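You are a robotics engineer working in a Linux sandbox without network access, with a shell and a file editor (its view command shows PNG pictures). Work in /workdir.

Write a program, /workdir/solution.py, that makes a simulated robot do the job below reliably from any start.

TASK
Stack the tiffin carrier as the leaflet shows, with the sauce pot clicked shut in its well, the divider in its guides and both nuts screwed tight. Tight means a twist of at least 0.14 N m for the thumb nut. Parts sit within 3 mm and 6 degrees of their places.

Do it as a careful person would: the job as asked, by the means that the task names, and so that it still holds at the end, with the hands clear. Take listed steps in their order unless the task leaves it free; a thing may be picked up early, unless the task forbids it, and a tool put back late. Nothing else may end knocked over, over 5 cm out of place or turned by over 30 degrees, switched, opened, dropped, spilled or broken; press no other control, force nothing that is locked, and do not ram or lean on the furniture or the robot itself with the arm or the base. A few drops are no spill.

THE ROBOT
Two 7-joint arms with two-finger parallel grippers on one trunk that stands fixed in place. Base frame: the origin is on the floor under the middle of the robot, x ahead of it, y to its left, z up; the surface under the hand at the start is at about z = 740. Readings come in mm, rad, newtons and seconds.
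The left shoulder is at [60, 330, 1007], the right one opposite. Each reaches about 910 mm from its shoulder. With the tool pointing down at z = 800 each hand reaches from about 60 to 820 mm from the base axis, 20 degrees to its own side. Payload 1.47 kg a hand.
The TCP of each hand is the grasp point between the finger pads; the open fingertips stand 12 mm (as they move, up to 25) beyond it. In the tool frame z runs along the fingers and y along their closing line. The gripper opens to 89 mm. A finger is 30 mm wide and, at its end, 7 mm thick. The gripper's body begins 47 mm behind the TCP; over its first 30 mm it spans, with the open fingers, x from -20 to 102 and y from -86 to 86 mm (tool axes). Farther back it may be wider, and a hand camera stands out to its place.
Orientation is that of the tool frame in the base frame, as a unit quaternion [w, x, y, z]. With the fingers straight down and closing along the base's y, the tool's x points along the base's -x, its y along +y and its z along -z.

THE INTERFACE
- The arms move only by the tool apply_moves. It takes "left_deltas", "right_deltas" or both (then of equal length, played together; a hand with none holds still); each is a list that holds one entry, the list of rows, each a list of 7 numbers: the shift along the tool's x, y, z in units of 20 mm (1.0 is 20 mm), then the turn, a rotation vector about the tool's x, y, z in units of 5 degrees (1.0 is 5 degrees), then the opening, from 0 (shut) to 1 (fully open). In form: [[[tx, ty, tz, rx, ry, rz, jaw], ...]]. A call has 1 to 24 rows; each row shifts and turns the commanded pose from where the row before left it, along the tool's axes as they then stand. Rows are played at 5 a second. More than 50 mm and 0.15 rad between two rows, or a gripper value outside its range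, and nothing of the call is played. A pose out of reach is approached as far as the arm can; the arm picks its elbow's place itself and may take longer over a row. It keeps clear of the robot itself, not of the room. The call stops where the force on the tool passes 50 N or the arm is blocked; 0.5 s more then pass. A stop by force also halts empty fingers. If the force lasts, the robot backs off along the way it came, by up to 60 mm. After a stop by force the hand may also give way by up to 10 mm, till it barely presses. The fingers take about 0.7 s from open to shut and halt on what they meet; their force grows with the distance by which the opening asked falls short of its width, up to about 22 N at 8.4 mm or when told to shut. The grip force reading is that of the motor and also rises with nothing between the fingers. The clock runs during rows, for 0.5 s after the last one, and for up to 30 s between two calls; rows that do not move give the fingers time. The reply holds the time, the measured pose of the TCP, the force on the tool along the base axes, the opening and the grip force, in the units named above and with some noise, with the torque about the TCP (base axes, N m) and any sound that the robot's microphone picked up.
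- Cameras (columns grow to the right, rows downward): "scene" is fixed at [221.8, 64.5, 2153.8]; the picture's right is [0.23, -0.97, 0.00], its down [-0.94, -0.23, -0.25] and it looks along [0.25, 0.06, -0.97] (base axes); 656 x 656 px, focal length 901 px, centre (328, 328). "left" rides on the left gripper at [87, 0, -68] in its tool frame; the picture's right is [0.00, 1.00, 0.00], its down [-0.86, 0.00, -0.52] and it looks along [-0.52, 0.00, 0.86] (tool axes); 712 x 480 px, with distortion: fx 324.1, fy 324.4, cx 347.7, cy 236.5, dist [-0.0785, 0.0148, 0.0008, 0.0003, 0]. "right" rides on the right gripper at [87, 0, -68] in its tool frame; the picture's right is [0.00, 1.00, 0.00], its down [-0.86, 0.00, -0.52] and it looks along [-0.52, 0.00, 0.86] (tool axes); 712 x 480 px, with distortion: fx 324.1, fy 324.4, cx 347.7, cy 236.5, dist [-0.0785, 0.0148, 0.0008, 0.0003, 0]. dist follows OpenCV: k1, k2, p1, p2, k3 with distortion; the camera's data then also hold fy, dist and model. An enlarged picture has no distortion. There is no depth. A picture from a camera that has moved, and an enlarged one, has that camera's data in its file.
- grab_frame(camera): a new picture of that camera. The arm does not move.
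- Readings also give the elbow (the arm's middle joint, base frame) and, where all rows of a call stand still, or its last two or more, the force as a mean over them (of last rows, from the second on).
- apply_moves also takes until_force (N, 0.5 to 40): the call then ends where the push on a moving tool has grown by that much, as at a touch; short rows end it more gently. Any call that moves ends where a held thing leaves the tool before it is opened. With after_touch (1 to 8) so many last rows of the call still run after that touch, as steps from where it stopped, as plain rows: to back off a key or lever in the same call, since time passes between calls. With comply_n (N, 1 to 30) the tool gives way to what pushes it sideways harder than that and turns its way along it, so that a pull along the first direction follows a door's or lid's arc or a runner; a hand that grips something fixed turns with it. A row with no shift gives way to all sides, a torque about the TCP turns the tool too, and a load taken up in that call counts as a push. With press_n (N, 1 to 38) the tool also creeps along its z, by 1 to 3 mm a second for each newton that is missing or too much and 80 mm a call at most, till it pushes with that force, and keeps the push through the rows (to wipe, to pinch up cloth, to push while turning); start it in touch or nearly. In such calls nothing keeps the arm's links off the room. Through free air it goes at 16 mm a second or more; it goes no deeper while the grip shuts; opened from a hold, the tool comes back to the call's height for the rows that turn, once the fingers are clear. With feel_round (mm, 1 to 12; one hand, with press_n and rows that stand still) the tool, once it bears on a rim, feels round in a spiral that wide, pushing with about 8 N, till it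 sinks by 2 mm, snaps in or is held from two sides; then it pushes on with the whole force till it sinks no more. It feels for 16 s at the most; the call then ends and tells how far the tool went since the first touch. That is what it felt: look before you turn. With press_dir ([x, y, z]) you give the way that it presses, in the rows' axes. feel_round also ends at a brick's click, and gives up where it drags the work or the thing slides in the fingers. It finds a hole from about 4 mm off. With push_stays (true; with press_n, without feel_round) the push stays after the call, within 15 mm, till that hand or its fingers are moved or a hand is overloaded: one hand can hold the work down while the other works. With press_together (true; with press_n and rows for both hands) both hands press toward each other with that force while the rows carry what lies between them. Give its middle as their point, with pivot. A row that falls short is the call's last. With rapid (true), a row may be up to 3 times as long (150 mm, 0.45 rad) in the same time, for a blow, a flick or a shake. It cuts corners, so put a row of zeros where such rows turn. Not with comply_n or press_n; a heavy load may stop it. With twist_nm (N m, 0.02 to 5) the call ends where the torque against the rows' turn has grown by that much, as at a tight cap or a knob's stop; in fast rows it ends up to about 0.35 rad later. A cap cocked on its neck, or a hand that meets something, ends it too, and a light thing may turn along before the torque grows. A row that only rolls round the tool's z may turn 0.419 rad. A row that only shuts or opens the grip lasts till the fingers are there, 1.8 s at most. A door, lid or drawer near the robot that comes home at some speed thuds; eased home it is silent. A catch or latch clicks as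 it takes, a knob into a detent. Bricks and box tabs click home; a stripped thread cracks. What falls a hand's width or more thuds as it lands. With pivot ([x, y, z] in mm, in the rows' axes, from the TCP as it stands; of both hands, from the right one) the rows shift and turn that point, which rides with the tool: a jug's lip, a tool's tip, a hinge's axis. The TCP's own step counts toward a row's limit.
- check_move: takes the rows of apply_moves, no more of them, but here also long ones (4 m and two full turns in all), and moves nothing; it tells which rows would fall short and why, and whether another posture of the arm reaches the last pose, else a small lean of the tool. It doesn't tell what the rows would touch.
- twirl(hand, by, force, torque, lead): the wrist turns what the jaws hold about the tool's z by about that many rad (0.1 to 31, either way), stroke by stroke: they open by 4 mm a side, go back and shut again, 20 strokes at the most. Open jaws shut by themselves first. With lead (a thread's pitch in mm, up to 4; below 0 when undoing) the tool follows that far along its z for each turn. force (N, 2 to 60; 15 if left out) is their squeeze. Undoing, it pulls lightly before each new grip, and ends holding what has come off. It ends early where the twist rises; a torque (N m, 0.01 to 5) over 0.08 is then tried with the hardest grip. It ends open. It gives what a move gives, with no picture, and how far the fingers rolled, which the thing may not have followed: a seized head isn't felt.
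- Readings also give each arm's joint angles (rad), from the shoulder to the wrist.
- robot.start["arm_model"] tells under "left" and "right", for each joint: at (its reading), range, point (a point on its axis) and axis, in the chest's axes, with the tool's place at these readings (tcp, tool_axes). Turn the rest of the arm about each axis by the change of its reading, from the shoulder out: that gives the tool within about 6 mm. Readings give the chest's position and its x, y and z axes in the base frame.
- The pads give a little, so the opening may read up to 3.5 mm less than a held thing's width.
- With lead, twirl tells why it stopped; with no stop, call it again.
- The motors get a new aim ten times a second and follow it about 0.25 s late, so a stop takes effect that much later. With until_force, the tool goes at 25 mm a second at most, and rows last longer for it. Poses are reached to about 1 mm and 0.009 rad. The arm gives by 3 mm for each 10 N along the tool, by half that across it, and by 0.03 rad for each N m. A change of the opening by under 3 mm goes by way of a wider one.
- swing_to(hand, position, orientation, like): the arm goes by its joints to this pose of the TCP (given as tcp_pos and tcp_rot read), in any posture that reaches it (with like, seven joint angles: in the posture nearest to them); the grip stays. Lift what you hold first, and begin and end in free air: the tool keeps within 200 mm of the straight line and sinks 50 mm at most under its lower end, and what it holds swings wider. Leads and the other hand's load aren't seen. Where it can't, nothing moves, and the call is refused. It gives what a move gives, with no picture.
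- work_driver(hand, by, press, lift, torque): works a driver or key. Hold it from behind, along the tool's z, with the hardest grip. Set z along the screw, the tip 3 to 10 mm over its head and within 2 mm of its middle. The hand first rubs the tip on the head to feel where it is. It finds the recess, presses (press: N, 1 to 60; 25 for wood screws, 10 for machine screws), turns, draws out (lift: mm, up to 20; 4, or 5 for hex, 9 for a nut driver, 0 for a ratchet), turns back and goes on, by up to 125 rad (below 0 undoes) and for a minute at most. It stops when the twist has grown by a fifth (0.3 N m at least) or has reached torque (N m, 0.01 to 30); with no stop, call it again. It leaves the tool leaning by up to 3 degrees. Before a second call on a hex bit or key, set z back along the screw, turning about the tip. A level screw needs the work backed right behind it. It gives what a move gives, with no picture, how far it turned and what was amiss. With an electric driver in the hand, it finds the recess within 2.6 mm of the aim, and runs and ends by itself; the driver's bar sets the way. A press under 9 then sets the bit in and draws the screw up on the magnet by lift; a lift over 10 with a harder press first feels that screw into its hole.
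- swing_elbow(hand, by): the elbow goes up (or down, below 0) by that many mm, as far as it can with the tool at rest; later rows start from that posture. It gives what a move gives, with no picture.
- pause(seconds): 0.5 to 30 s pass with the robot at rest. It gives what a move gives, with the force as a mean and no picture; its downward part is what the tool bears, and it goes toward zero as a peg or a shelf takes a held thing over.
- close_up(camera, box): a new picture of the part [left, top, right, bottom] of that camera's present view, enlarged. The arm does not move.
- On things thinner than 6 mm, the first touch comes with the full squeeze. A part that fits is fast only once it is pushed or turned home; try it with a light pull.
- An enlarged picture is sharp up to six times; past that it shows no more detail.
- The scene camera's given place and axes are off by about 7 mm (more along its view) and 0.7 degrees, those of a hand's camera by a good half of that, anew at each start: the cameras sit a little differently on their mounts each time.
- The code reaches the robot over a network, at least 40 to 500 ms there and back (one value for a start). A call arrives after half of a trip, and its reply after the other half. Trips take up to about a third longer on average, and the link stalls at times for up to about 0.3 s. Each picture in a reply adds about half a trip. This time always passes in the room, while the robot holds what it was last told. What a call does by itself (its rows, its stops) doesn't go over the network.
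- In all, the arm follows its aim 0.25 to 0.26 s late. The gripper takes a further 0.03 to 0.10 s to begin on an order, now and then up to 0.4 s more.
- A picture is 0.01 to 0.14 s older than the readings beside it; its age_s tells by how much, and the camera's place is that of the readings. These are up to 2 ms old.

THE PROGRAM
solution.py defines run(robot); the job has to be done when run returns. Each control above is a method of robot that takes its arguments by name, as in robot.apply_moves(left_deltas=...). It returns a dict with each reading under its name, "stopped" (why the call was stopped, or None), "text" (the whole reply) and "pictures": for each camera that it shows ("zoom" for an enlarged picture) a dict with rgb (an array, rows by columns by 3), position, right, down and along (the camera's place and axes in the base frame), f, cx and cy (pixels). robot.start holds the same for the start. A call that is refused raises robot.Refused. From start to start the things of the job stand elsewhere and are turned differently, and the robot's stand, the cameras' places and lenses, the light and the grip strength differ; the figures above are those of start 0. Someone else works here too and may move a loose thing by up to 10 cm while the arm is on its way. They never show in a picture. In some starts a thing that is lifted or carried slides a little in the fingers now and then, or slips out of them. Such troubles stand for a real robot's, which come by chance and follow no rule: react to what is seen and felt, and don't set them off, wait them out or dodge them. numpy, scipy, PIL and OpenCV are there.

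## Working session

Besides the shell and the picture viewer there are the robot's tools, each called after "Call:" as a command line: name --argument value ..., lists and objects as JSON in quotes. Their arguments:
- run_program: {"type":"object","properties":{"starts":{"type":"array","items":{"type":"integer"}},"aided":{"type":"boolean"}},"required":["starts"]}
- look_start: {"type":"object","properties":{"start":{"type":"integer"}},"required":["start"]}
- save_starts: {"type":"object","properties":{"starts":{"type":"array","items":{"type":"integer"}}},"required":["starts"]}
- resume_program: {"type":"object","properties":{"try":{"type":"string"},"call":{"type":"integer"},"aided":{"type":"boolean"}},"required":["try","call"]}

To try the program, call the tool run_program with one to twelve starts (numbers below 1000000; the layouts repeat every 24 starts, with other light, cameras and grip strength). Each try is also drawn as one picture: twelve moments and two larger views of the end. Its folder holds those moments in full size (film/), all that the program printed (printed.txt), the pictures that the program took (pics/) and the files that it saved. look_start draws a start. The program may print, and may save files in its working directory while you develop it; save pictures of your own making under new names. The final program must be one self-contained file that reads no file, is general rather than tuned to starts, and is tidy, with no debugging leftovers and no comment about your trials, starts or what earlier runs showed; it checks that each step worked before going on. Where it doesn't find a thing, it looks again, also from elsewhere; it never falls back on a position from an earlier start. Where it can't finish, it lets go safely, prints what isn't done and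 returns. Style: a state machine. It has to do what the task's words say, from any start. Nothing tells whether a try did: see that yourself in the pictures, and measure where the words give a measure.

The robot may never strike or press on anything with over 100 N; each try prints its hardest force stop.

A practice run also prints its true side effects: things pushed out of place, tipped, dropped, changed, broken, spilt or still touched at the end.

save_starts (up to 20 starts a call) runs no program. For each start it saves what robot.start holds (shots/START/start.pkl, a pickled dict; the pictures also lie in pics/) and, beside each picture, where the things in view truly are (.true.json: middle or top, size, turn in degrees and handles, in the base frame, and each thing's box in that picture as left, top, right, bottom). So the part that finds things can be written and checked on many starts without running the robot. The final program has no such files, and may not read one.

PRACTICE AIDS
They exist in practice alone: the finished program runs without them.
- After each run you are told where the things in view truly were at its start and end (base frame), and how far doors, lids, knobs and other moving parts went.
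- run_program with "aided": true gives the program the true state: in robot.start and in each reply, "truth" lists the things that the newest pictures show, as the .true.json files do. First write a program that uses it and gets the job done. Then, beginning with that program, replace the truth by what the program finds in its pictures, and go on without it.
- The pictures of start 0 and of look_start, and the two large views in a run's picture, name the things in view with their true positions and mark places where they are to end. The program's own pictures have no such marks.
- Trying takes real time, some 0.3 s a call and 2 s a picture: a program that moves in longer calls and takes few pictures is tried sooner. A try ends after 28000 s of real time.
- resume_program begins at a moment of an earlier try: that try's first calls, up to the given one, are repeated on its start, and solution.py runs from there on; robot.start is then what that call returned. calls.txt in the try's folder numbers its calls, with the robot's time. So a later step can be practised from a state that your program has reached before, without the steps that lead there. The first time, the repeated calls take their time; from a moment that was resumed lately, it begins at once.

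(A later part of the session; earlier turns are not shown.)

```bash
cd /workdir && cat src/a_base.py src/b_parts.py
```

```text
"""Stack the tiffin carrier in the leaflet's order and screw its two nuts tight.

Lengths are in mm and angles in rad. A pose is a 4 x 4 matrix. A part's own frame has its origin
in the middle of its underside, z up, and x along its ears or its length.
"""
import contextlib
import itertools
from dataclasses import dataclass
from enum import Enum, auto

import cv2
import numpy as np
from scipy import ndimage
from scipy.spatial.transform import Rotation

TABLE_Z = 740.0
WORK_X = (240.0, 1000.0)
WORK_Y = (-380.0, 620.0)
X_AXIS, Y_AXIS, Z_AXIS = np.eye(3)
DEG = np.pi / 180


class Trouble(Exception):
    """A step did not go as it should; the message says what was seen or felt.

    `remedy` is the state to go on with, where the usual recovery would not help.
    """

    def __init__(self, message, remedy=None):
        super().__init__(message)
        self.remedy = remedy


class NoWay(Trouble):
    """An arm has found no way to a pose."""


# ------------------------------------------------------------------------------------ geometry

def unit(v):
    return v / np.maximum(np.linalg.norm(v, axis=-1, keepdims=True), 1e-12)


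def wrap(angle, period=2 * np.pi):
    return (angle + period / 2) % period - period / 2


def turn(rotvec):
    return cv2.Rodrigues(np.asarray(rotvec, float))[0]


def rotvec_of(rotation):
    return Rotation.from_matrix(rotation[:3, :3]).as_rotvec()


def pose(position=(0, 0, 0), rotation=None):
    matrix = np.eye(4)
    matrix[:3, 3] = position
    if rotation is not None:
        matrix[:3, :3] = rotation
    return matrix


def level_pose(position, yaw=0.0):
    return pose(position, turn(Z_AXIS * yaw))


def inverse(matrix):
    return pose(-matrix[:3, :3].T @ matrix[:3, 3], matrix[:3, :3].T)


def moved(matrix, points):
    return np.asarray(points) @ matrix[:3, :3].T + matrix[:3, 3]


def shifted(matrix, shift):
    return pose(matrix[:3, 3] + shift, matrix[:3, :3])


def raised(matrix, height):
    return shifted(matrix, Z_AXIS * height)


def yaw_of(matrix):
    return np.arctan2(matrix[1, 0], matrix[0, 0])


def tilt_of(matrix):
    return np.arccos(np.clip(matrix[2, 2], -1, 1))


def between(start, end, share):
    rotation = start[:3, :3] @ turn(share * rotvec_of(inverse(start) @ end))
    return pose(start[:3, 3] + share * (end[:3, 3] - start[:3, 3]), rotation)


def alike(one, other, distance, angle):
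    step = inverse(one) @ other
    return np.linalg.norm(step[:3, 3]) < distance and np.linalg.norm(rotvec_of(step)) < angle


def ring(radius, z, count=24, first=0.0, last=2 * np.pi):
    angles = first + (np.arange(count) + 0.5) / count * (last - first)
    return np.stack([radius * np.cos(angles), radius * np.sin(angles), np.full(count, float(z))], 1)


def tool_down(heading, lean=0.0, towards=0.0):
    """Fingers down, camera side at `heading`, the tips leaning out by `lean` at azimuth `towards`."""
    axis = np.array([np.sin(towards), -np.cos(towards), 0.0])
    return turn(axis * lean) @ turn(Z_AXIS * heading) @ np.diag([1.0, -1.0, -1.0])


def tip_reach(opening):
    """How far the fingertips stand beyond the TCP; they swing on 55 mm links."""
    return np.sqrt(55.0 ** 2 - (opening / 2 - 8.6) ** 2) - 29.7


# --------------------------------------------------------------------------------------- parts

POST_X, POST_RADIUS, POST_TOP = 69.0, 3.0, 184.0
PLATE_TOP = 8.0
TIN_HEIGHT, TIN_INSIDE, TIN_OUTSIDE, EAR_TOP = 45.0, 54.0, 56.3, 40.0
TIN_PITCH, TIN_FLOOR = 41.0, 4.0
HOLE_RADIUS = 4.25
BAR_TOP = 3.5
THREAD_PITCH, THREAD_RUN = 1.0, 6.7


@dataclass
class Edge:
    """Points on a visible edge, its direction, the way off the part, and the part's colour there."""
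    points: np.ndarray
    along: np.ndarray
    outward: np.ndarray
    colour: str


def arc(radius, z, colour, count=40, span=(0.0, 2 * np.pi), x=0.0, hollow=False):
    points = ring(radius, z, count, *span)
    outward = unit(points * [1, 1, 0])
    return Edge(points + X_AXIS * x, np.cross(Z_AXIS, outward), -outward if hollow else outward, colour)


def segment(start, end, outward, colour, count=8):
    start, end = np.array(start, float), np.array(end, float)
    points = start + (np.arange(count)[:, None] + 0.5) / count * (end - start)
    return Edge(points, np.tile(unit(end - start), (count, 1)),
                np.tile(np.array(outward, float), (count, 1)), colour)


def facing(eye, radius, x=0.0):
    """The span of angles of an upright cylinder's side that the eye sees."""
    middle = np.arctan2(eye[1], eye[0] - x)
    half = np.arccos(min(1.0, radius / max(np.hypot(eye[0] - x, eye[1]), 1e-6)))
    return middle - half, middle + half


def flanks(eye, radius, bottom, top, colour, count, x=0.0):
    sides = [np.array([np.cos(a), np.sin(a), 0.0]) for a in facing(eye, radius, x)]
    return [segment(side * radius + [x, 0, bottom], side * radius + [x, 0, top], side, colour, count)
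            for side in sides]


def cylinder(eye, radius, bottom, top, colour):
    first, last = facing(eye, radius)
    edges = [arc(radius, top, colour, 36, (last, first + 2 * np.pi))]
    if last - first > 0.3:
        edges.append(arc(radius, bottom, colour, 24, (first, last)))
    if np.hypot(eye[0], eye[1]) > 0.4 * eye[2] + radius:
        edges += flanks(eye, radius, bottom, top, colour, 4)
    return edges


def lug(side, start, end, half_width, z, holed=True):
    """A flat steel end that reaches along x, with the post's hole in it."""
    edges = [segment([side * end, 1 - half_width, z], [side * end, half_width - 1, z],
                     X_AXIS * side, 'steel')]
    edges += [segment([side * start, y * half_width, z], [side * (end - 1), y * half_width, z],
                      Y_AXIS * y, 'steel') for y in (-1, 1)]
    if holed:
        edges.append(arc(HOLE_RADIUS, z, 'steel', 18, x=side * POST_X, hollow=True))
    return edges


def post_edges(eye, lowest, places=(-POST_X, POST_X)):
    edges = []
    for x in places:
        edges += flanks(eye, POST_RADIUS, lowest, POST_TOP - 3, 'any', 16, x)
        edges.append(arc(2, POST_TOP, 'any', 16, x=x))
    return edges


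def frame_edges(eye):
    edges = [arc(60, 6.7, 'steel', 30, (a + 0.3, a + np.pi - 0.3)) for a in (0, np.pi)]
    for side in (-1, 1):
        edges += lug(side, 62, 81, 13, 6, holed=False)
    return edges + post_edges(eye, 30)


def tin_edges(eye):
    edges = [arc(TIN_INSIDE, TIN_HEIGHT, 'cream', 80)]
    for side in (-1, 1):
        edges += lug(side, 61, 80, 11, EAR_TOP)
    return edges


def pot_edges(eye):
    return cylinder(eye, 18, 0, 25, 'orange') + [arc(16.5, 25, 'any', 36), arc(18, 25, 'any', 16, facing(eye, 24))]


def stopper_edges(eye):
    return cylinder(eye, 18, 6.3, 14.1, 'blue') + [arc(17.5, 14.6, 'any', 14, facing(eye, 24))]


def nut_edges(eye):
    return cylinder(eye, 12.5, 7, 17, 'gold') + [arc(3.35, 17, 'any', 14),
                                                 arc(12.5, 17, 'any', 14, facing(eye, 18))]


def lid_edges(eye):
    return cylinder(eye, 16.8, 11, 23.7, 'navy') + [arc(56, 6, 'cream', 70)]


def brow(eye, centre, radius, along, half, outward, colour):
    """The outline of a rounded edge that runs `half` mm either way from `centre`."""
    normal = unit(np.cross(along, eye - centre))
    normal *= np.sign(normal @ outward)
    middle = centre + radius * normal
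    return segment(middle - half * along, middle + half * along, normal, colour, 12)


def handle_edges(eye):
    edges = []
    for side in (-1, 1):
        hidden_to = side * (eye[0] + (side * 35.5 - eye[0]) * (eye[2] - BAR_TOP) / (eye[2] - 41))
        if hidden_to < 78:
            edges += lug(side, max(42, hidden_to), 81, 12, BAR_TOP, holed=hidden_to < 63)
        z = 39 if side * eye[1] < 9 else 31
        edges.append(brow(eye, np.array([0, side * 5, z]), 4, X_AXIS, 26, Y_AXIS * side, 'wood'))
        if side * eye[0] > 40:
            edges += [segment([side * x, -7, 39], [side * x, 7, 39], -X_AXIS * side, colour, 12)
                      for x, colour in ((32.5, 'steel'), (35.5, 'any'))]
        elif side * eye[0] < -20:
            edges.append(brow(eye, np.array([side * 28.5, 0, 39]), 4, Y_AXIS, 4.5, X_AXIS * side, 'wood'))
    return edges


def divider_edges(eye):
    """The outline of a plate; its lower edge, which stands in a slot, is left out."""
    edges = []
    for side in (-1, 1):
        if side * eye[1] < 1.5:
            edges.append(segment([-47, side * 1.5, 34], [47, side * 1.5, 34], Y_AXIS * side, 'red', 24))
        else:
            edges += [segment([end * 37, side * 1.5, 0], [end * 47, side * 1.5, 0], -Z_AXIS, 'red', 4)
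                      for end in (-1, 1)]
        if side * eye[0] < 49:
            edges.append(segment([side * 49, -1, 33.5], [side * 49, 1, 33.5], X_AXIS * side, 'red', 4))
        else:
            edges.append(segment([side * 49, -1, 0.5], [side * 49, 1, 0.5], X_AXIS * side, 'red', 4))
        for face in (-1, 1):
            end_seen, face_seen = side * eye[0] > 49, face * eye[1] > 1.5
            if end_seen != face_seen:
                edges.append(segment([side * 49, face * 1.5, 3], [side * 49, face * 1.5, 31],
                                     Y_AXIS * face if end_seen else X_AXIS * side, 'red'))
    return edges


@dataclass(frozen=True)
class Grip:
    """How to take a part: its width there, the fingertips' height, and spots as (x, y, heading)."""
    width: float
    tips: float
    spots: tuple
    margin: float = 9.0

    def tools(self, lean=0.0):
        """The tool's poses in the part's frame, the tips leaning out to the camera's side."""
        for x, y, heading in self.spots:
            rotation = tool_down(heading, lean, heading)
            ahead = min(9, 25 * np.sin(lean)) * np.cos(lean)
            tips = [x + ahead * np.cos(heading), y + ahead * np.sin(heading), self.tips + 15 * np.sin(lean)]
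            yield pose(tips - rotation[:, 2] * tip_reach(self.width), rotation)


def by_rim(*angles):
    spots = [(54.3 * np.cos(a), 54.3 * np.sin(a), a + side) for a in np.radians([*angles, *np.add(angles, 180)])
             for side in (-np.pi / 2, np.pi / 2)]
    return Grip(4.8, 24.0, tuple(spots))


def all_round(width, tips):
    return Grip(width, tips, tuple((0, 0, heading) for heading in np.arange(24) * 15 * DEG))


def across(width, tips, heading=0.0):
    return Grip(width, tips, ((0, 0, heading), (0, 0, heading + np.pi)))


@dataclass(frozen=True)
class Kind:
    """What is known of a part: its look, its bulk as upright cylinders (x, radius, top), its grips."""
    name: str
    colour: str
    edges: object
    bulk: tuple
    grips: tuple = ()
    round: bool = False

    @property
    def radius(self):
        return max(abs(x) + radius for x, radius, _ in self.bulk)

    @property
    def height(self):
        return max(top for _, _, top in self.bulk)

    @property
    def outline(self):
        """Points round the part, with a little to spare."""
        return np.vstack([ring(radius + 3, z, 12) + X_AXIS * x for x, radius, top in self.bulk for z in (0, top)])


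TIN_BULK = ((0, 57, 45), (-POST_X, 15, 40), (POST_X, 15, 40))
FRAME = Kind('frame', 'steel', frame_edges, ((0, 60, 8), (-POST_X, 16, 6), (POST_X, 16, 6),
                                             (-POST_X, 3, POST_TOP), (POST_X, 3, POST_TOP)))
GREEN_TIN = Kind('green tin', 'green', tin_edges, TIN_BULK, (by_rim(90),))
YELLOW_TIN = Kind('yellow tin', 'gold', tin_edges, TIN_BULK, (by_rim(62, 118),))
PINK_TIN = Kind('pink tin', 'pink', tin_edges, TIN_BULK, (by_rim(90),))
POT = Kind('sauce pot', 'orange', pot_edges, ((0, 18, 25),), (all_round(36, 10),), True)
STOPPER = Kind('stopper', 'blue', stopper_edges, ((0, 18, 15),), (all_round(36, 7.3),), True)
DIVIDER = Kind('divider', 'red', divider_edges, tuple((x, 6, 34) for x in range(-44, 45, 11)), (across(3, 17),))
LID = Kind('lid', 'navy', lid_edges, ((0, 56, 6), (0, 17, 24)), (all_round(33.6, 9),), True)
HANDLE = Kind('handle', 'wood', handle_edges,
              tuple((x, 14, 43 if abs(x) < 30 else 4) for x in range(-69, 70, 23)),
              (across(18, 24), across(71, 18, np.pi / 2)))
NUT = Kind('nut', 'gold', nut_edges, ((0, 12.5, 17),), (all_round(25, 7),), True)
TINS = (GREEN_TIN, YELLOW_TIN, PINK_TIN)


@dataclass(frozen=True)
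class Step:
    """One step of the leaflet: a part and its seat, in the frame's axes.

    The part is led to its seat by `guide`, which it first meets `entry` mm higher up. A tin's foot
    then has to find the tin that it `nests` in. `push` is the force that seats the part, and
    `leeway` how far over its seat it may then seem to be.
    """
    kind: Kind
    guide: Kind
    z: float
    entry: float
    nests: Kind = None
    x: float = 0.0
    yaw: float = 0.0
    push: float = 3.0
    leeway: float = 2.0


def tin_step(level):
    z = PLATE_TOP + level * TIN_PITCH
    return Step(TINS[level], FRAME, z, POST_TOP - z - EAR_TOP + 2.5, TINS[level - 1] if level else None)


LID_Z = PLATE_TOP + 3 * TIN_PITCH
HANDLE_Z = LID_Z + 24
NUT_Z = HANDLE_Z + 4.2
STEPS = (
    tin_step(0),
    Step(POT, GREEN_TIN, PLATE_TOP + TIN_FLOOR, 7),
    Step(STOPPER, POT, PLATE_TOP + TIN_FLOOR + 25 - 6.3, 6.3, push=14.0, leeway=1.3),
    tin_step(1),
    Step(DIVIDER, YELLOW_TIN, PLATE_TOP + TIN_PITCH + TIN_FLOOR, 29, yaw=np.pi / 2, leeway=12.0),
    tin_step(2),
    Step(LID, PINK_TIN, LID_Z, 4),
    Step(HANDLE, FRAME, HANDLE_Z, POST_TOP - HANDLE_Z),
    *(Step(NUT, FRAME, NUT_Z, POST_TOP - NUT_Z, x=x, push=5.0) for x in (-POST_X, POST_X)),
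)
```

```bash
cd /workdir && cat src/e_arm.py
```

```text
# ---------------------------------------------------------------------------------------- arms

FULL_OPENING = 89.0
RELEASE = 8.0
CRUISE_Z = 1025.0
LONGEST_REACH = 641.0
FROM_ABOVE, ASLANT = (31, 20, 42, 10, 53, 0, 64), (-10, 72, 0, 64)
PARKED = {'left': ((330, 320, 1060), -0.5), 'right': ((270, -480, 1060), 1.1)}
JOINT_AXES = np.array([Z_AXIS, Y_AXIS] * 3 + [Z_AXIS])
FLANGE_TO_TOOL = np.diag([-1.0, -1.0, 1.0])


def euler_zyz(rotation):
    return np.array([np.arctan2(rotation[1, 2], rotation[0, 2]), np.arccos(np.clip(rotation[2, 2], -1, 1)),
                     np.arctan2(rotation[2, 1], -rotation[2, 0])])


class Linkage:
    """The kinematics of one arm, from the robot's own model of it."""

    def __init__(self, model, chest):
        place, points, axes = np.eye(4), [], []
        for point, axis, angle in zip(np.array(model['point']), unit(np.array(model['axis'])), model['at']):
            points.append(moved(place, point))
            axes.append(place[:3, :3] @ axis)
            place = place @ pose(point - turn(-angle * axis) @ point, turn(-angle * axis))
        self.shoulder = np.array(chest) + points[1]
        self.upper, self.fore = points[3] - points[1], points[5] - points[3]
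        self.hand = moved(place, model['tcp']) - points[5]
        self.signs = np.sign((np.array(axes) * JOINT_AXES).sum(1))
        self.low, self.high = np.array(model['range']).T
        self.outward = np.sign(self.shoulder[1])

    def forward(self, joints):
        """The tool's pose, and the middles of the elbow's and the wrist's housings."""
        turns = list(itertools.accumulate(map(turn, JOINT_AXES * (self.signs * joints)[:, None]), np.matmul))
        elbow = self.shoulder + turns[2] @ self.upper
        wrist = elbow + turns[3] @ self.fore
        housings = [elbow + 100 * self.outward * turns[3][:, 1], wrist + 50 * self.outward * turns[4][:, 1]]
        return pose(wrist + turns[5] @ self.hand, turns[6] @ FLANGE_TO_TOOL), np.array(housings)

    def nudged(self, joints, position):
        """A posture near this one that brings the tool toward a position."""
        for _ in range(6):
            here, *beside = (self.forward(joints + step)[0][:3, 3] for step in 1e-4 * np.eye(8, 7, -1))
            step = np.linalg.pinv((beside - here).T / 1e-4) @ (position - here)
            joints = np.clip(joints + np.clip(step, -0.2, 0.2), self.low + 0.2, self.high - 0.2)
        return joints

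    def stretch(self, tool):
        """About how far the wrist is from the shoulder at this pose."""
        along = tool[:3, 2]
        way = tool[:3, 3] - self.hand[2] * along - self.shoulder
        level = unit(way * [1, 1, 0])
        return np.linalg.norm(way + self.hand[0] * unit(level - (level @ along) * along))

    def solve(self, tool, swivel):
        """The posture that reaches a pose with the elbow swung in from the top by `swivel`, or None."""
        if self.stretch(tool) > LONGEST_REACH + 4:
            return None
        along, upper, fore = tool[:3, 2], np.linalg.norm(self.upper), np.linalg.norm(self.fore)
        way = tool[:3, 3] - self.hand[2] * along - self.shoulder
        forearm = unit(way * [1, 1, 0])
        for _ in range(10):
            wrist = way + self.hand[0] * unit(forearm - (forearm @ along) * along)
            length, ray = min(np.linalg.norm(wrist), upper + fore - 1), unit(wrist)
            up = unit(Z_AXIS - ray[2] * ray)
            bend = np.cos(swivel) * up - np.sin(swivel) * self.outward * np.cross(up, ray)
            share = (upper ** 2 - fore ** 2 + length ** 2) / (2 * length)
            elbow = share * ray + np.sqrt(max(upper ** 2 - share ** 2, 0)) * bend
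            hinge = np.cross(bend, ray)
            forearm = turn(-hinge * np.arctan2(self.fore[0], self.fore[2])) @ unit(wrist - elbow)
        spine = turn(-hinge * np.arctan2(self.upper[0], self.upper[2])) @ unit(elbow)
        upper_arm = np.column_stack([np.cross(hinge, spine), hinge, spine])
        bent = np.arctan2(forearm @ upper_arm[:, 0], forearm @ spine) % (2 * np.pi)
        at_wrist = euler_zyz((upper_arm @ turn(Y_AXIS * bent)).T @ tool[:3, :3] @ FLANGE_TO_TOOL)
        if np.linalg.norm(wrist) > LONGEST_REACH or at_wrist[1] < 0.35 or abs(at_wrist[0]) > 1.8:
            return None
        at_shoulder = euler_zyz(upper_arm)
        # Of the shoulder's two mirror postures always the same is taken, so that swings stay small.
        if np.cos(at_shoulder[0] - np.arctan2(way[1], way[0]) + (self.outward > 0) * np.pi / 2) < 0:
            at_shoulder = wrap(at_shoulder * [1, -1, 1] + [np.pi, 0, np.pi])
        joints = self.signs * np.r_[at_shoulder, bent, at_wrist]
        return joints if (joints > self.low + 0.2).all() and (joints < self.high - 0.2).all() else None


class Camera:
    """A hand's camera: where it sits, how it renders colour, and its pictures."""

    def __init__(self, robot, arm):
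        self.robot, self.name, self.arm = robot, arm.side, arm
        self.shot = robot.start['pictures'][arm.side]
        given = pose(self.shot['position'], np.column_stack([self.shot[k] for k in ('right', 'down', 'along')]))
        self.mount = inverse(arm.tool) @ given
        self.neutral, self.calibrated = (0.0, 0.0), False
        self.neutral = neutral_tint(self.view(self.shot))

    def view(self, shot):
        tool = self.arm.tool
        return View(shot, tool @ self.mount, self.neutral, tool, self.arm.width)

    def aimed(self, target, distance, heading, lean):
        """The tool's pose at which this camera looks at a point from that far."""
        rotation = tool_down(heading, lean, heading)
        return pose(target - rotation @ (self.mount[:3, 3] + distance * self.mount[:3, 2]), rotation)

    def wide(self):
        self.arm.rest()
        return self.view(self.robot.grab_frame(camera=self.name)['pictures'][self.name])

    def close(self, points, margin):
        """An enlarged picture of these points with `margin` mm round them."""
        self.arm.rest()
        whole = self.view(self.shot)
        pixels = whole.project(points)
        spare = margin * whole.focal[0] / np.maximum(whole.depth(points), 30)[:, None]
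        low, high = np.maximum((pixels - spare).min(0), 0), np.minimum((pixels + spare).max(0), whole.size)
        size = whole.size * np.clip(((high - low) / whole.size).max(), 1 / 6, 1)
        corner = np.clip((low + high - size) / 2, 0, whole.size - size)
        box = [int(round(value)) for value in (*corner, *(corner + size))]
        return self.view(self.robot.close_up(camera=self.name, box=box)['pictures']['zoom'])

    def of(self, edges, place, margin=8.0):
        """An enlarged picture of a model's edges."""
        return self.close(edge_points(edges, place, (self.arm.tool @ self.mount)[:3, 3]), margin)


@dataclass
class Readings:
    """The robot's newest readings, shared by both arms, and the number of snaps heard so far."""
    values: dict
    snaps: int = 0


@dataclass
class Load:
    """A part in the fingers: its pose in the tool's frame, that pose as the camera reads it, its width."""
    kind: Kind
    hold: np.ndarray
    seen: np.ndarray
    width: float


class Arm:
    """One arm with its gripper and camera."""

    def __init__(self, robot, side, readings, room):
        self.robot, self.side, self.readings, self.room = robot, side, readings, room
        self.linkage = Linkage(robot.start['arm_model'][side], robot.start['chest position'])
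        self.swivels = (30 * DEG, 50 * DEG, 70 * DEG) if side == 'left' else (0.0, -20 * DEG)
        self.opening = FULL_OPENING
        self.load = None
        self.at_rest = True
        self.aim = self.tool
        self.camera = Camera(robot, self)

    def reading(self, name):
        return np.array(self.readings.values[f'{self.side}_{name}'], float)

    @property
    def tool(self):
        return pose(self.reading('tcp_pos'), Rotation.from_quat(np.roll(self.reading('tcp_rot'), -1)).as_matrix())

    @property
    def width(self):
        return float(self.reading('width'))

    @property
    def holds_load(self):
        return self.load is not None and self.width > 0.6 * self.load.width

    @property
    def balls(self):
        hand = hand_balls(max(self.width, self.opening))
        return hand if self.load is None else np.vstack([hand, load_balls(self.load.kind, self.load.hold)])

    def call(self, control, **arguments):
        """Use one of the robot's controls, keep its readings, and return why it stopped, if it did."""
        try:
            reply = getattr(self.robot, control)(**arguments)
        except self.robot.Refused as refusal:
            raise NoWay(f'the {self.side} arm refused a move: {refusal}') from None
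        self.readings.values, self.at_rest = reply, control == 'pause'
        self.readings.snaps += any(line.startswith('heard') and ('snap' in line or 'click' in line)
                                   for line in reply['text'].splitlines())
        if not self.at_rest:
            self.aim = self.tool
        return reply['stopped']

    def rest(self):
        if not self.at_rest:
            self.call('pause', seconds=0.5)

    def force(self, seconds=0.6):
        """The mean force on the tool at rest, along the base's axes."""
        self.call('pause', seconds=seconds)
        return self.reading('mean force')

    def play(self, path, **options):
        """Move through these poses, one row each; return why the move stopped, if it did.

        Rows start from the commanded pose, which the measured one scatters round; `aim` keeps track of it.
        """
        rows = []
        for before, after in zip([self.aim, *path], path):
            step = inverse(before) @ after
            row = [*(step[:3, 3] / 20), *(rotvec_of(step) / (5 * DEG)), self.opening / FULL_OPENING]
            rows.append([round(float(value), 6) for value in row])
        for first in range(0, len(rows), 24):
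            stop = self.call('apply_moves', **{f'{self.side}_deltas': [rows[first:first + 24]]}, **options)
            if stop:
                return stop
        if 'comply_n' not in options and 'press_n' not in options:
            self.keep_aim(path[-1])
        return None

    def keep_aim(self, commanded):
        miss = np.linalg.norm(commanded[:3, 3] - self.tool[:3, 3])
        if miss < 8:
            self.aim = between(commanded, self.tool, 0.15 / max(miss, 1))

    def line(self, goal, step, start=None):
        start = self.aim if start is None else start
        count = max(np.linalg.norm(goal[:3, 3] - start[:3, 3]) / step,
                    np.linalg.norm(rotvec_of(inverse(start) @ goal)) / min(0.12, 0.01 * step), 1)
        count = int(np.ceil(count))
        return [between(start, goal, (k + 1) / count) for k in range(count)]

    def glide(self, *goals, step=25.0):
        """Move along straight lines through free air."""
        path = []
        for goal in goals:
            path += self.line(goal, step, path[-1] if path else None)
        stop = self.play(path)
        if stop:
            raise Trouble(f'the {self.side} hand was stopped: {stop}')

    def grip(self, opening):
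        self.opening = float(np.clip(opening, 0, FULL_OPENING))
        self.play([self.aim] * 2)

    def wall_gap(self, joints):
        return self.room.wall_y - 45 - self.linkage.forward(joints)[1][:, 1].max()

    def posture(self, tool):
        """Joint angles for a pose that keep the arm off the wall, or None."""
        for swivel in self.swivels:
            joints = self.linkage.solve(tool, swivel)
            if joints is not None and self.wall_gap(joints) > 22:
                return joints
        return None

    def column(self, tool):
        """Poses from this one up to cruising height, drawn in as far as the arm's reach demands."""
        poses = [tool]
        limit = max(self.linkage.stretch(tool), LONGEST_REACH - 12)
        while poses[-1][2, 3] < CRUISE_Z - 1:
            higher = raised(poses[-1], min(25.0, CRUISE_Z - poses[-1][2, 3]))
            while self.linkage.stretch(higher) > limit + 2:
                higher = shifted(higher, 2 * unit((self.linkage.shoulder - higher[:3, 3]) * [1, 1, 0]))
            poses.append(higher)
        return poses

    def rise(self):
        poses = self.column(self.tool)[1:]
        if poses:
            self.glide(*poses, step=30)

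    def _swing_is_safe(self, start, end):
        postures = [start + share * (end - start) for share in np.linspace(0, 1, 25)]
        tools = [self.linkage.forward(q)[0] for q in postures]
        ends = [min(self.room.clearance([tool], self.balls) for tool in (tools[0], tools[-1])),
                min(self.wall_gap(q) for q in (start, end))]
        places = np.array([tool[:3, 3] for tool in tools])
        strays = np.linalg.norm(places - np.linspace(places[0], places[-1], len(places)), axis=1)
        return (self.room.clearance(tools, self.balls) > min(25, ends[0] - 3) and strays.max() < 120
                and min(map(self.wall_gap, postures)) > min(15, ends[1] - 3)
                and places[:, 2].min() > min(places[0, 2], places[-1, 2]) - 35)

    def _route(self, start, end, depth=0):
        """Postures to swing through from one to another, each swing checked against the room."""
        if self._swing_is_safe(start, end):
            return [end]
        if start[1] * end[1] < 0 and abs(start[0] - end[0]) > 1.5 and depth == 0:
            # The shoulder changes between its mirror postures while the upper arm stands upright.
            total, roll = end[0] + end[2], (start[6] + end[6]) / 2
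            vias = [np.array([first, 0, total - first, 1.8, 0, np.pi - 1.8, roll]) for first in (start[0], end[0])]
            if all(map(self._swing_is_safe, [start, *vias], [*vias, end])):
                return [*vias, end]
        halfway = self.linkage.forward((start + end) / 2)[0]
        first, last = (self.linkage.forward(q)[0][:3, 3] for q in (start, end))
        middle = (first + last) / 2
        middle[2] = max(middle[2], CRUISE_Z)
        roomy = np.array([480, 0.5 * self.linkage.shoulder[1], 1060])
        vias = [self.posture(pose(middle + share * (roomy - middle), halfway[:3, :3])) for share in (0.0, 0.5, 1.0)]
        for via in [self.linkage.nudged((start + end) / 2, middle), *vias] if depth < 3 else ():
            before = None if via is None else self._route(start, via, depth + 1)
            after = None if before is None else self._route(via, end, depth + 1)
            if after is not None:
                return before + after
        return None

    def swing(self, goal):
        """Go to a pose through free air by the joints."""
        end = self.posture(goal)
        route = None if end is None else self._route(self.reading('joint angles'), end)
        if route is None:
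            raise NoWay(f'the {self.side} arm has no clear way to {np.round(goal[:3, 3])}')
        for joints in route:
            tool = goal if joints is end else self.linkage.forward(joints)[0]
            stop = self.call('swing_to', hand=self.side, position=tool[:3, 3].tolist(), like=joints.tolist(),
                             orientation=np.roll(Rotation.from_matrix(tool[:3, :3]).as_quat(), 1).tolist())
            if stop:
                raise Trouble(f'the {self.side} arm was stopped: {stop}')
        self.keep_aim(goal)

    def travel(self, goal):
        """Rise, swing over and come down to a pose."""
        self.rise()
        column = self.column(goal)
        self.swing(column[-1])
        if len(column) > 1:
            self.glide(*column[-2::-1], step=30)

    def reach_any(self, tools, move):
        """Move to the first of these poses that there is a way to; returns whether there was one."""
        for tool in tools:
            with contextlib.suppress(NoWay):
                move(tool)
                return True
        return False

    def bearing(self, point):
        way = point - self.linkage.shoulder
        return np.arctan2(way[1], way[0])

    def can_be_at(self, tool, gap=15.0):
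        """Whether the arm reaches this pose from above with room to spare round the hand."""
        column = self.column(tool) if self.posture(tool) is not None else None
        return (column is not None and self.posture(column[-1]) is not None
                and self.room.clearance(column, self.balls) > gap)

    def viewpoints(self, target, distance=380, leans=FROM_ABOVE):
        """Poses from which the camera looks at a point, past the load if there is one."""
        shifts = [(0, 0, 0)]
        if self.load is not None:
            shifts = [(-50, side * 170, 0) for side in (-1, 1) if side * self.load.hold[1, 3] > -20]
        for lean, swerve, shift in itertools.product(leans, (0, 40, -40, 80, -80, 120, -120), shifts):
            tool = self.camera.aimed(target, distance, self.bearing(target) + swerve * DEG, lean * DEG) @ pose(shift)
            if self.can_be_at(tool, 25):
                yield tool

    def looks(self, target, distance=380, leans=FROM_ABOVE):
        """Wide views of a point, from one viewpoint after another."""
        self.rise()
        if self.load is None and self.opening < FULL_OPENING:
            self.grip(FULL_OPENING)
        tools = self.viewpoints(target, distance, leans)
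        while self.reach_any(tools, self.travel):
            yield self.past_load(self.camera.wide())

    def calibrate_camera(self, tin):
        """Correct the camera's mount from pictures of a tin taken from all round."""
        views, camera = [], self.camera
        middle = tin[:3, 3] + Z_AXIS * TIN_HEIGHT
        self.rise()
        for number, swerve in enumerate(np.linspace(-140, 140, 8) * DEG):
            leans = (0, 15, 30) if number % 2 else (35, 20, 5)
            distances = (200, 250, 300) if number % 4 < 2 else (320, 260, 200)
            tools = (camera.aimed(middle, distance, self.bearing(middle) + swerve, lean * DEG)
                     for lean in leans for distance in distances)
            if self.reach_any((tool for tool in tools if self.can_be_at(tool, 30)), self.swing):
                views.append(camera.of(tin_edges, tin, 22))
        if len(views) < 4 or calibrate(views, tin) < 0.8:
            raise Trouble(f'the {self.side} camera could not be calibrated')
        camera.mount, camera.calibrated = inverse(views[0].tool) @ views[0].camera, True

    def park(self):
        place, heading = PARKED[self.side]
        self.travel(pose(place, tool_down(heading)))

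    def lower(self, goal, step, force, **options):
        """Move toward a pose till something is touched; returns whether it was."""
        start = self.aim
        stop = self.play(self.line(goal, step), until_force=force, **options)
        if stop and not options:
            way = goal[:3, 3] - start[:3, 3]
            self.keep_aim(between(start, goal, (self.tool[:3, 3] - start[:3, 3]) @ way / (way @ way)))
        self.expect_load()
        return bool(stop)

    def rub(self, radius, force):
        """Circle round the present pose under a light push, so that a caught part finds its way in."""
        middle = self.aim
        circles = np.vstack([ring(radius / 2, 0, 6), ring(radius, 0, 8), ring(radius, 0, 8), np.zeros((2, 3))])
        self.play([shifted(middle, offset) for offset in circles], press_n=force)
        self.expect_load()

    def roll(self, middle, angle, row, lead=0.0, **options):
        """Turn the tool about its z till it stands at `angle` to the pose `middle`.

        It turns by `row` a row and advances by `lead` mm a turn. Returns whether it was stopped.
        """
        rest = angle - yaw_of(inverse(middle) @ self.aim)
        angles = np.linspace(0, rest, int(abs(rest) / row) + 2)[1:]
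        return bool(self.play([self.aim @ level_pose(Z_AXIS * lead * a / (2 * np.pi), a) for a in angles], **options))

    def expect_load(self):
        if self.load is not None and not self.holds_load:
            raise Trouble(f'the {self.load.kind.name} has left the fingers')

    def past_load(self, view):
        """The view with what the hand's load covers counted as hidden."""
        if self.load is not None:
            view.hide(moved(view.tool @ self.load.hold, self.load.kind.outline))
        return view
```

```bash
cd /workdir && cat src/g_job.py
```

```text
# ------------------------------------------------------------------------------- state machine

STATIONS = [np.array([x, y, TABLE_Z])
            for x, y in ((620, 330), (520, 60), (700, -85), (740, 180), (400, 330), (400, -60))]
TRIES_PER_STEP = 9
STROKES_PER_TRY = 40


@dataclass(frozen=True)
class Stroke:
    """One turn of a nut: half its sweep, the turn of a row, and the twist in N m that ends it."""
    half: float
    row: float
    twist: float


RUNNING, TIGHTENING = Stroke(1.2, 0.14, 0.15), Stroke(0.7, 0.06, 0.22)


class State(Enum):
    SURVEY = auto()
    CALIBRATE = auto()
    FIND_CARRIER = auto()
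    FIND_PART = auto()
    PICK = auto()
    SET_DOWN = auto()
    ALIGN = auto()
    ENTER = auto()
    SEAT = auto()
    SCREW = auto()
    CHECK = auto()
    RETAKE = auto()
    RECOVER = auto()
    GIVE_UP = auto()
    FINISH = auto()
    DONE = auto()


class Job:
    """The state machine. Each state is a method that returns the next state."""

    def __init__(self, robot):
        self.room = Room()
        self.readings = Readings(robot.start)
        self.left, self.right = (Arm(robot, side, self.readings, self.room) for side in ('left', 'right'))
        self.arm = self.left
        self.sighted = {}
        self.stacked = []
        self.failed_picks = []
        self.frame = self.place = self.pick = self.spot = self.mouth = self.seat = self.released = None
        self.troubles = 0
        self.state = State.SURVEY

    @property
    def step(self):
        return STEPS[len(self.stacked)]

    def run(self):
        while self.state is not State.DONE:
            try:
                self.state = getattr(self, 'state_' + self.state.name.lower())()
            except Trouble as trouble:
                print(f'{self.state.name}: {trouble}')
                self.state = self.after(trouble)
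        for step in STEPS[len(self.stacked):]:
            print(f'Not done: the {step.kind.name}')

    def after(self, trouble):
        """The state to go on with when the present one has run into trouble."""
        self.troubles += 1
        if self.state is State.PICK:
            self.failed_picks.append(self.place @ self.pick.on_part)
        if self.state in (State.GIVE_UP, State.FINISH):
            return State(self.state.value + 1)
        return State.GIVE_UP if self.troubles >= TRIES_PER_STEP else trouble.remedy or State.RECOVER

    def step_done(self, place):
        self.stacked.append((self.step.kind, place))
        self.set_frame(self.frame)
        self.troubles, self.failed_picks = 0, []

    def use(self, arm):
        if arm is not self.arm:
            self.arm.park()
            self.arm = arm

    # ---- looking

    def look_down(self, point, distance=380):
        for view in self.arm.looks(point, distance):
            self.room.note([view], (point, 0.6 * distance))
            return view
        raise Trouble(f'the hand cannot look at {np.round(point)}')

    def measure(self, kind, guess, slack, edges=None, screens=()):
        """The exact pose of a part that stands level near `guess`, or None if it isn't there."""
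        camera = self.arm.camera
        view = self.arm.past_load(camera.of(edges or kind.edges, guess, slack + 4))
        view.screens = screens
        place, agreement = fit_level(view, kind, guess, slack, edges)
        if not camera.calibrated:
            agreement = max(agreement, fit_roughly(view, kind, place, slack)[1])
        return place if agreement > 0.55 else None

    def sight(self, view, kind):
        """Rough poses of what may be this part, where the hand can have a closer look."""
        roughs = spot_carrier(view, self.top_tin[2, 3]) if kind is FRAME and self.stacked else spot(view, kind)
        return [rough for rough in roughs if (kind is FRAME or self.room.is_open_table(rough[:3, 3]))
                and next(self.arm.viewpoints(rough[:3, 3]), None) is not None]

    def identify(self, tin):
        """Which tin stands at this pose. They differ by their outsides, which show only from aslant."""
        for view in itertools.islice(self.arm.looks(tin[:3, 3], leans=ASLANT), 3):
            kind = tin_colour(view, tin, 0.3)
            if kind is not None:
                return kind
        return None

    def locate(self, kind, edges=None):
        """Look where a part was last seen, then all over the table; return its pose and the view."""
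        others = []
        for point in [*self.sighted[kind], *STATIONS]:
            view = self.look_down(point)
            for rough in sorted(self.sight(view, kind), key=lambda place: np.linalg.norm(place[:3, 3] - point)):
                if any(np.linalg.norm(rough[:3, 3] - other) < 30 for other in others):
                    continue
                if np.linalg.norm(rough[:3, 3] - point) > 40:
                    point, view = rough[:3, 3], self.look_down(rough[:3, 3])
                place = self.measure(kind, rough, 10, edges)
                if place is None:
                    continue
                found = self.identify(place) if kind in TINS else kind
                if found is not None:
                    self.note_sighting(found, place[:3, 3])
                if found is kind:
                    return place, view
                others.append(place[:3, 3])
                self.forget_sighting(kind, place[:3, 3])
        raise Trouble(f'the {kind.name} is nowhere to be seen')

    def forget_sighting(self, kind, point):
        self.sighted[kind] = [other for other in self.sighted[kind] if np.linalg.norm(other - point) > 30]

    def note_sighting(self, kind, point):
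        self.forget_sighting(kind, point)
        self.sighted[kind].insert(0, point)

    # ---- the carrier

    def place_of(self, kind):
        return next(place for other, place in self.stacked if other is kind)

    @property
    def top_tin(self):
        return [place for kind, place in self.stacked if kind in TINS][-1]

    @property
    def screens(self):
        """The posts and the wall of the top tin, which may hide some of a part."""
        posts = [(*moved(self.frame, [x, 0, 0])[:2], POST_RADIUS + 1, TABLE_Z + POST_TOP + 1) for x in (-POST_X, POST_X)]
        if not self.stacked:
            return posts
        return [*posts, (*self.top_tin[:2, 3], TIN_INSIDE - 1, self.top_tin[2, 3] + TIN_HEIGHT + 1)]

    def set_frame(self, frame):
        """Take over a new pose of the frame; what is stacked on it has moved along."""
        if self.stacked:
            frame = level_pose(frame[:3, 3], yaw_of(self.frame) + wrap(yaw_of(frame) - yaw_of(self.frame), np.pi))
            self.stacked = [(kind, frame @ inverse(self.frame) @ place) for kind, place in self.stacked]
        self.frame = frame
        self.sighted[FRAME] = [frame[:3, 3]]
        self.room.set_carrier(frame, self.stacked)

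    def posts(self, eye):
        """The edges of the posts that bear no nut, where they stand out of the stack."""
        tops = [place[2, 3] - TABLE_Z + (BAR_TOP if kind is HANDLE else TIN_HEIGHT + 4)
                for kind, place in self.stacked if kind in (*TINS, HANDLE)]
        bare = [step.x for step in STEPS[len(self.stacked):] if step.kind is NUT]
        return post_edges(eye, max([28, *tops]) + 2, bare)

    def carrier_edges(self, eye):
        """The edges that show best from above: the top rim, and the ears or the handle's bar."""
        if not self.stacked:
            return frame_edges(eye)
        kinds, z = [kind for kind, _ in self.stacked], self.top_tin[2, 3] - TABLE_Z
        rim = arc(56, LID_Z + 6, 'cream', 70) if LID in kinds else arc(TIN_INSIDE, z + TIN_HEIGHT, 'cream', 80)
        size = (42, 81, 12, HANDLE_Z + BAR_TOP) if HANDLE in kinds else (61, 80, 11, z + EAR_TOP)
        return [rim, *lug(-1, *size, holed=False), *lug(1, *size, holed=False)]

    def guide(self):
        """The model and the pose of the thing that leads this step's part to its seat."""
        step = self.step
        if step.guide is not FRAME:
            return step.guide.edges, self.place_of(step.guide)
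        if step.kind is NUT:
            return (lambda eye: post_edges(eye, NUT_Z + 2, [step.x])), self.frame
        return self.posts, self.frame

    # ---- the part in the fingers

    def take_hold(self, kind, place):
        """Measure how the fingers hold a part while it still stands on the table."""
        view = self.arm.camera.of(kind.edges, place, 8)
        place, agreement = fit_level(view, kind, place, 4)
        if agreement < 0.45:
            raise Trouble(f'the {kind.name} does not sit in the fingers as planned')
        hold = inverse(view.tool) @ place
        self.arm.load = Load(kind, hold, read_hold(view, kind, hold, 1)[0], self.arm.width)

    def check_hold(self):
        """Look whether the part has slid in the fingers, and take that over; returns whether it shows.

        The camera sees the divider edge on, which tells too little.
        """
        arm, load = self.arm, self.arm.load
        arm.rest()
        arm.expect_load()
        if load.kind is DIVIDER:
            return True
        view = arm.camera.of(load.kind.edges, arm.tool @ load.seen, 10)
        view.screens = self.screens
        readings = [read_hold(view, load.kind, load.seen, slack) for slack in (4, 10)]
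        before, *now = (clarity(view, load.kind.edges, view.tool @ seen) for seen, _ in [(load.seen, 1), *readings])
        seen, agreement = readings[np.argmax(now)]
        if agreement > 0.6 and max(now) > before + 0.25:
            load.hold, load.seen = seen @ inverse(load.seen) @ load.hold, seen
        return agreement > 0.45

    def ease_down(self, place, height, leeway, force):
        """Lower the part slowly to a height over a place, and rub it free where it catches.

        Returns whether it has come within `leeway` of that height.
        """
        for radius in (1.5, 2.5, 2.5, None):
            self.arm.lower(self.over(place, height), 1, force, comply_n=2)
            if self.height_over(place) < height + leeway:
                return True
            if radius:
                self.arm.rub(radius, 2)
        return False

    def let_go(self, spare):
        arm = self.arm
        arm.grip(arm.load.width + spare)
        self.released, arm.load = arm.load, None
        arm.glide(arm.aim @ pose((0, 0, -45)), step=12)

    def set_down(self, spot):
        arm, kind = self.arm, self.arm.load.kind
        arm.travel(self.over(spot, 60))
        self.check_hold()
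        if arm.lower(self.over(spot, 22 if kind is DIVIDER else 8), 5, 5) or not self.ease_down(spot, -5, 14, 2.5):
            raise Trouble(f'something stands where the {kind.name} is to be set down')
        self.note_sighting(kind, spot[:3, 3])
        self.let_go(2 * self.pick.grip.margin)

    def withdraw(self):
        """Take the hand up and away: with its load if it still has one, else open."""
        arm = self.arm
        arm.rest()
        if not arm.holds_load:
            arm.load = None
            arm.grip(max(arm.opening, arm.width + RELEASE))
        elif arm.tool[2, 3] < CRUISE_Z - 40:
            arm.lower(raised(arm.tool, min(CRUISE_Z - 40 - arm.tool[2, 3], 150)), 5, 10, comply_n=2)
        arm.rise()

    def over(self, place, height):
        """The tool's pose that holds its load so high over a place."""
        return raised(place, height) @ inverse(self.arm.load.hold)

    def height_over(self, place):
        return (self.arm.tool @ self.arm.load.hold)[2, 3] - place[2, 3]

    def find_nut(self, height, slack):
        """The pose of the nut under the open fingers, expected so high over its seat."""
        guess = raised(self.seat, height)
        view = self.arm.camera.of(nut_edges, guess, slack + 8)
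        nut, agreement = fit([view], nut_edges, guess, freedom(np.eye(3), (slack, slack, 5)))
        if agreement < 0.6:
            raise Trouble('the nut is not seen on its post', State.RETAKE if self.state is State.SCREW else None)
        self.seat = shifted(self.seat, (nut - guess)[:3, 3] * [1, 1, 0])
        return nut

    # ---- states

    def state_survey(self):
        self.room.find_wall(self.left.camera.view(self.left.camera.shot))
        self.right.park()
        self.left.park()
        views = [self.look_down(point, 400) for point in STATIONS[:3]]
        self.room.find_leaflet(views)
        self.room.note(views)
        for kind in {FRAME, *(step.kind for step in STEPS)}:
            roughs = [(view, rough) for view in views for rough in self.sight(view, kind)]
            if kind in TINS:
                roughs = [(view, rough) for view, rough in roughs if tin_colour(view, rough)] or roughs
            self.sighted[kind] = likeliest([rough[:3, 3] for _, rough in roughs])
        self.set_frame(self.locate(FRAME)[0])
        return State.CALIBRATE

    def state_calibrate(self):
        for arm, kind in ((self.left, GREEN_TIN), (self.right, PINK_TIN)):
            if not arm.camera.calibrated:
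                self.use(self.left)
                tin = self.locate(kind)[0]
                self.use(arm)
                arm.calibrate_camera(tin)
        return State.FIND_CARRIER

    def state_find_carrier(self):
        self.use(self.left)
        self.set_frame(self.locate(FRAME, self.carrier_edges)[0])
        return State.FIND_PART if self.arm.load is None else State.ALIGN

    def state_find_part(self):
        self.use(self.left)
        kind = self.step.kind
        self.place, view = self.locate(kind)
        if view.share(moved(self.frame, ring(50, 0)), 'table') > 0.3:
            raise Trouble('the carrier has been moved')
        self.room.clear(kind, self.place, view)
        for self.pick in picks(self.left, self.right, kind, self.place, self.failed_picks):
            if not self.pick.relayed:
                return State.PICK
            self.spot = free_place(self.pick, self.left, kind, self.place)
            if self.spot is not None:
                self.room.clear(kind, self.place, self.look_down(self.spot[:3, 3]))
                self.spot = free_place(self.pick, self.left, kind, self.place)
            if self.spot is not None:
                return State.PICK
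        raise Trouble(f'the {kind.name} is out of reach')

    def state_pick(self):
        arm, pick, kind = self.pick.arm, self.pick, self.step.kind
        self.use(arm)
        arm.grip(pick.opening)
        arm.travel(pick.hover(self.place))
        place = self.measure(kind, self.place, 4)
        if place is None:
            raise Trouble(f'the {kind.name} is no longer where it was')
        self.place, tool = place, place @ pick.on_part
        arm.glide(tool @ pose((0, 0, -35)), step=15)
        if arm.lower(tool, 5, 6):
            raise Trouble(f'the fingers met something beside the {kind.name}')
        arm.grip(0)
        if not -4 < arm.width - pick.grip.width < 2 + 30 * tilt_of(pick.tip) or arm.width < 1:
            raise Trouble(f'the fingers closed to {arm.width} mm on the {kind.name}')
        self.take_hold(kind, place @ pick.tip)
        self.forget_sighting(kind, place[:3, 3])
        arm.glide(shifted(arm.aim, 25 * (place @ pick.tip)[:3, 2]), step=8)
        return State.SET_DOWN if pick.relayed else State.ALIGN

    def state_set_down(self):
        self.set_down(self.spot)
        return State.FIND_PART

    def state_align(self):
        arm, step = self.arm, self.step
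        edges, guide = self.guide()
        seat = best_seat(arm, step, guide)
        first, *others = lookouts(arm, over_posts(seat, arm.load), edges, guide)
        arm.travel(first)
        if not self.check_hold():
            raise Trouble(f'the {step.kind.name} hangs askew in the fingers')
        views = [arm.past_load(arm.camera.of(edges, guide, 8))]
        for tool in others:
            arm.glide(tool)
            views.append(arm.past_load(arm.camera.of(edges, guide, 8)))
        freedoms = freedom(np.eye(3), (3, 3, 0)) if step.kind is NUT else on_table(step.guide, 3)
        guide, agreement = fit(views, edges, guide, freedoms)
        if agreement < 0.4:
            raise Trouble(f'the {step.guide.name} is not where it was', State.FIND_CARRIER)
        if step.guide is FRAME:
            self.set_frame(guide)
        self.mouth = min(seats(step, guide), key=lambda other: abs(wrap(yaw_of(other) - yaw_of(seat))))
        self.seat = self.mouth
        if step.nests:
            below, agreement = fit(views, tin_edges, self.place_of(step.nests), on_table(step.nests, 2))
            offset = (below[:3, 3] - self.mouth[:3, 3]) * [1, 1, 0]
            if agreement > 0.5:
                self.seat = shifted(self.mouth, offset / max(1, np.linalg.norm(offset)))
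        arm.glide(over_posts(self.mouth, arm.load))
        return State.ENTER

    def state_enter(self):
        """Bring the part into its guide and down to a little over its seat."""
        arm, step = self.arm, self.step
        arm.glide(self.over(self.mouth, min(step.entry + 25, POST_TOP + 14 - step.z)),
                  self.over(self.mouth, step.entry + 8), step=15)
        self.check_hold()
        if step.entry < 12:
            return State.SEAT
        arm.glide(self.over(self.mouth, step.entry + 4), step=4)
        entered = self.ease_down(self.mouth, step.entry - 7, 4, step.push)
        self.check_hold()
        highest = self.height_over(self.mouth) + step.kind.radius * tilt_of(arm.tool @ arm.load.hold)
        if not entered or highest > step.entry - 2:
            raise Trouble(f'the {step.kind.name} does not find its way in')
        lowest, leeway = (THREAD_RUN - 4, 7) if step.kind is NUT else (8, step.leeway)
        if not self.ease_down(self.mouth, lowest, leeway, step.push):
            raise Trouble(f'the {step.kind.name} sticks on its way down')
        return State.SCREW if step.kind is NUT else State.SEAT

    def state_seat(self):
        """Push the part home, and let go of it only when it is there."""
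        arm, step = self.arm, self.step
        snaps = self.readings.snaps
        for radius in (None, 1.5, None, 2.5):
            if radius:
                arm.rub(radius, 2)
            else:
                arm.lower(self.over(self.seat, max(self.height_over(self.seat), 6)), 1, 3)
            arm.lower(self.over(self.seat, -6 - step.push / 2), 1, step.push)
            self.check_hold()
            if self.readings.snaps > snaps or self.height_over(self.seat) < step.leeway:
                self.let_go(RELEASE)
                return State.CHECK
        raise Trouble(f'the {step.kind.name} does not go down to its seat')

    def state_screw(self):
        """Turn the nut down its thread, stroke by stroke, till it is tight on the handle's bar.

        Short strokes keep the elbow in, and a small opening keeps the fingers off the handle.
        """
        arm = self.arm
        height, middle = self.height_over(self.seat), arm.aim
        self.released, arm.load = arm.load, None
        stroke, stiff = RUNNING if height > 1 else TIGHTENING, 0
        for _ in range(STROKES_PER_TRY):
            stopped = arm.roll(middle, stroke.half, stroke.row, THREAD_PITCH, twist_nm=stroke.twist)
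            stiff = stiff + 1 if stopped else 0
            if stopped and height > 2:
                arm.roll(middle, -stroke.half, stroke.row, THREAD_PITCH)
            arm.grip(self.released.width + 6)
            nut = self.find_nut(max(height - 0.3, 0), 3)
            height = nut[2, 3] - self.seat[2, 3]
            if stiff > 1 and stroke is TIGHTENING:
                arm.glide(arm.aim @ pose((0, 0, -45)), step=12)
                self.step_done(nut)
                return State.FIND_CARRIER if len(self.stacked) < len(STEPS) else State.FINISH
            if stiff > 3:
                raise Trouble('the nut jams on its thread', State.RETAKE)
            stroke = TIGHTENING if height < (2 if stopped else 1) else RUNNING
            arm.roll(middle, -stroke.half, 0.4)
            arm.grip(0)
            if abs(arm.width - self.released.width) > 3:
                raise Trouble('the fingers have missed the nut', State.RETAKE)
        raise Trouble('the nut does not come tight', State.RETAKE)

    def state_check(self):
        """Look whether the part sits in its seat now that the fingers are off it."""
        arm, kind = self.arm, self.step.kind
        arm.glide(raised(arm.tool, 25), step=15)
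        elsewhere = itertools.islice(arm.looks(self.seat[:3, 3], 300), 2)
        while True:
            place = self.measure(kind, self.seat, 3, screens=self.screens)
            if place is not None and np.linalg.norm(place[:3, 3] - self.seat[:3, 3]) < 2.5:
                self.step_done(place)
                return State.FIND_PART
            if next(elsewhere, None) is None:
                raise Trouble(f'the {kind.name} does not sit in its seat', State.RETAKE)

    def state_retake(self):
        """Take a part again that has not come to rest in its seat."""
        arm, load, is_nut = self.arm, self.released, self.step.kind is NUT
        arm.grip(load.width + RELEASE)
        arm.travel(raised(self.seat, 35) @ inverse(load.hold))
        place = self.find_nut(THREAD_RUN / 2, 10) if is_nut else self.seat
        arm.lower(place @ inverse(load.hold), 3, 4)
        arm.grip(0)
        arm.load = load
        self.check_hold()
        return State.SCREW if is_nut else State.SEAT

    def state_recover(self):
        """Get the hand free, so that the step can begin anew."""
        self.withdraw()
        load = self.arm.load
        if self.frame is None:
            return State.SURVEY
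        if load is None:
            return State.FIND_CARRIER if self.right.camera.calibrated else State.CALIBRATE
        if not self.pick.relayed and self.troubles % 2:
            return State.FIND_CARRIER
        self.spot = self.place if load.kind is DIVIDER else free_place(self.pick, self.left, load.kind, self.place)
        if self.spot is None:
            raise Trouble(f'there is no free spot to set the {load.kind.name} down')
        return State.SET_DOWN

    def state_give_up(self):
        """Put what the hand holds back where it was taken from."""
        self.withdraw()
        if self.arm.load is not None:
            self.set_down(self.place)
        return State.FINISH

    def state_finish(self):
        arm = self.arm
        if arm.holds_load:
            arm.lower(raised(arm.tool, TABLE_Z - arm.tool[2, 3]), 5, 3)
            self.let_go(RELEASE)
        arm.load = None
        arm.park()
        return State.DONE


def run(robot):
    Job(robot).run()
```

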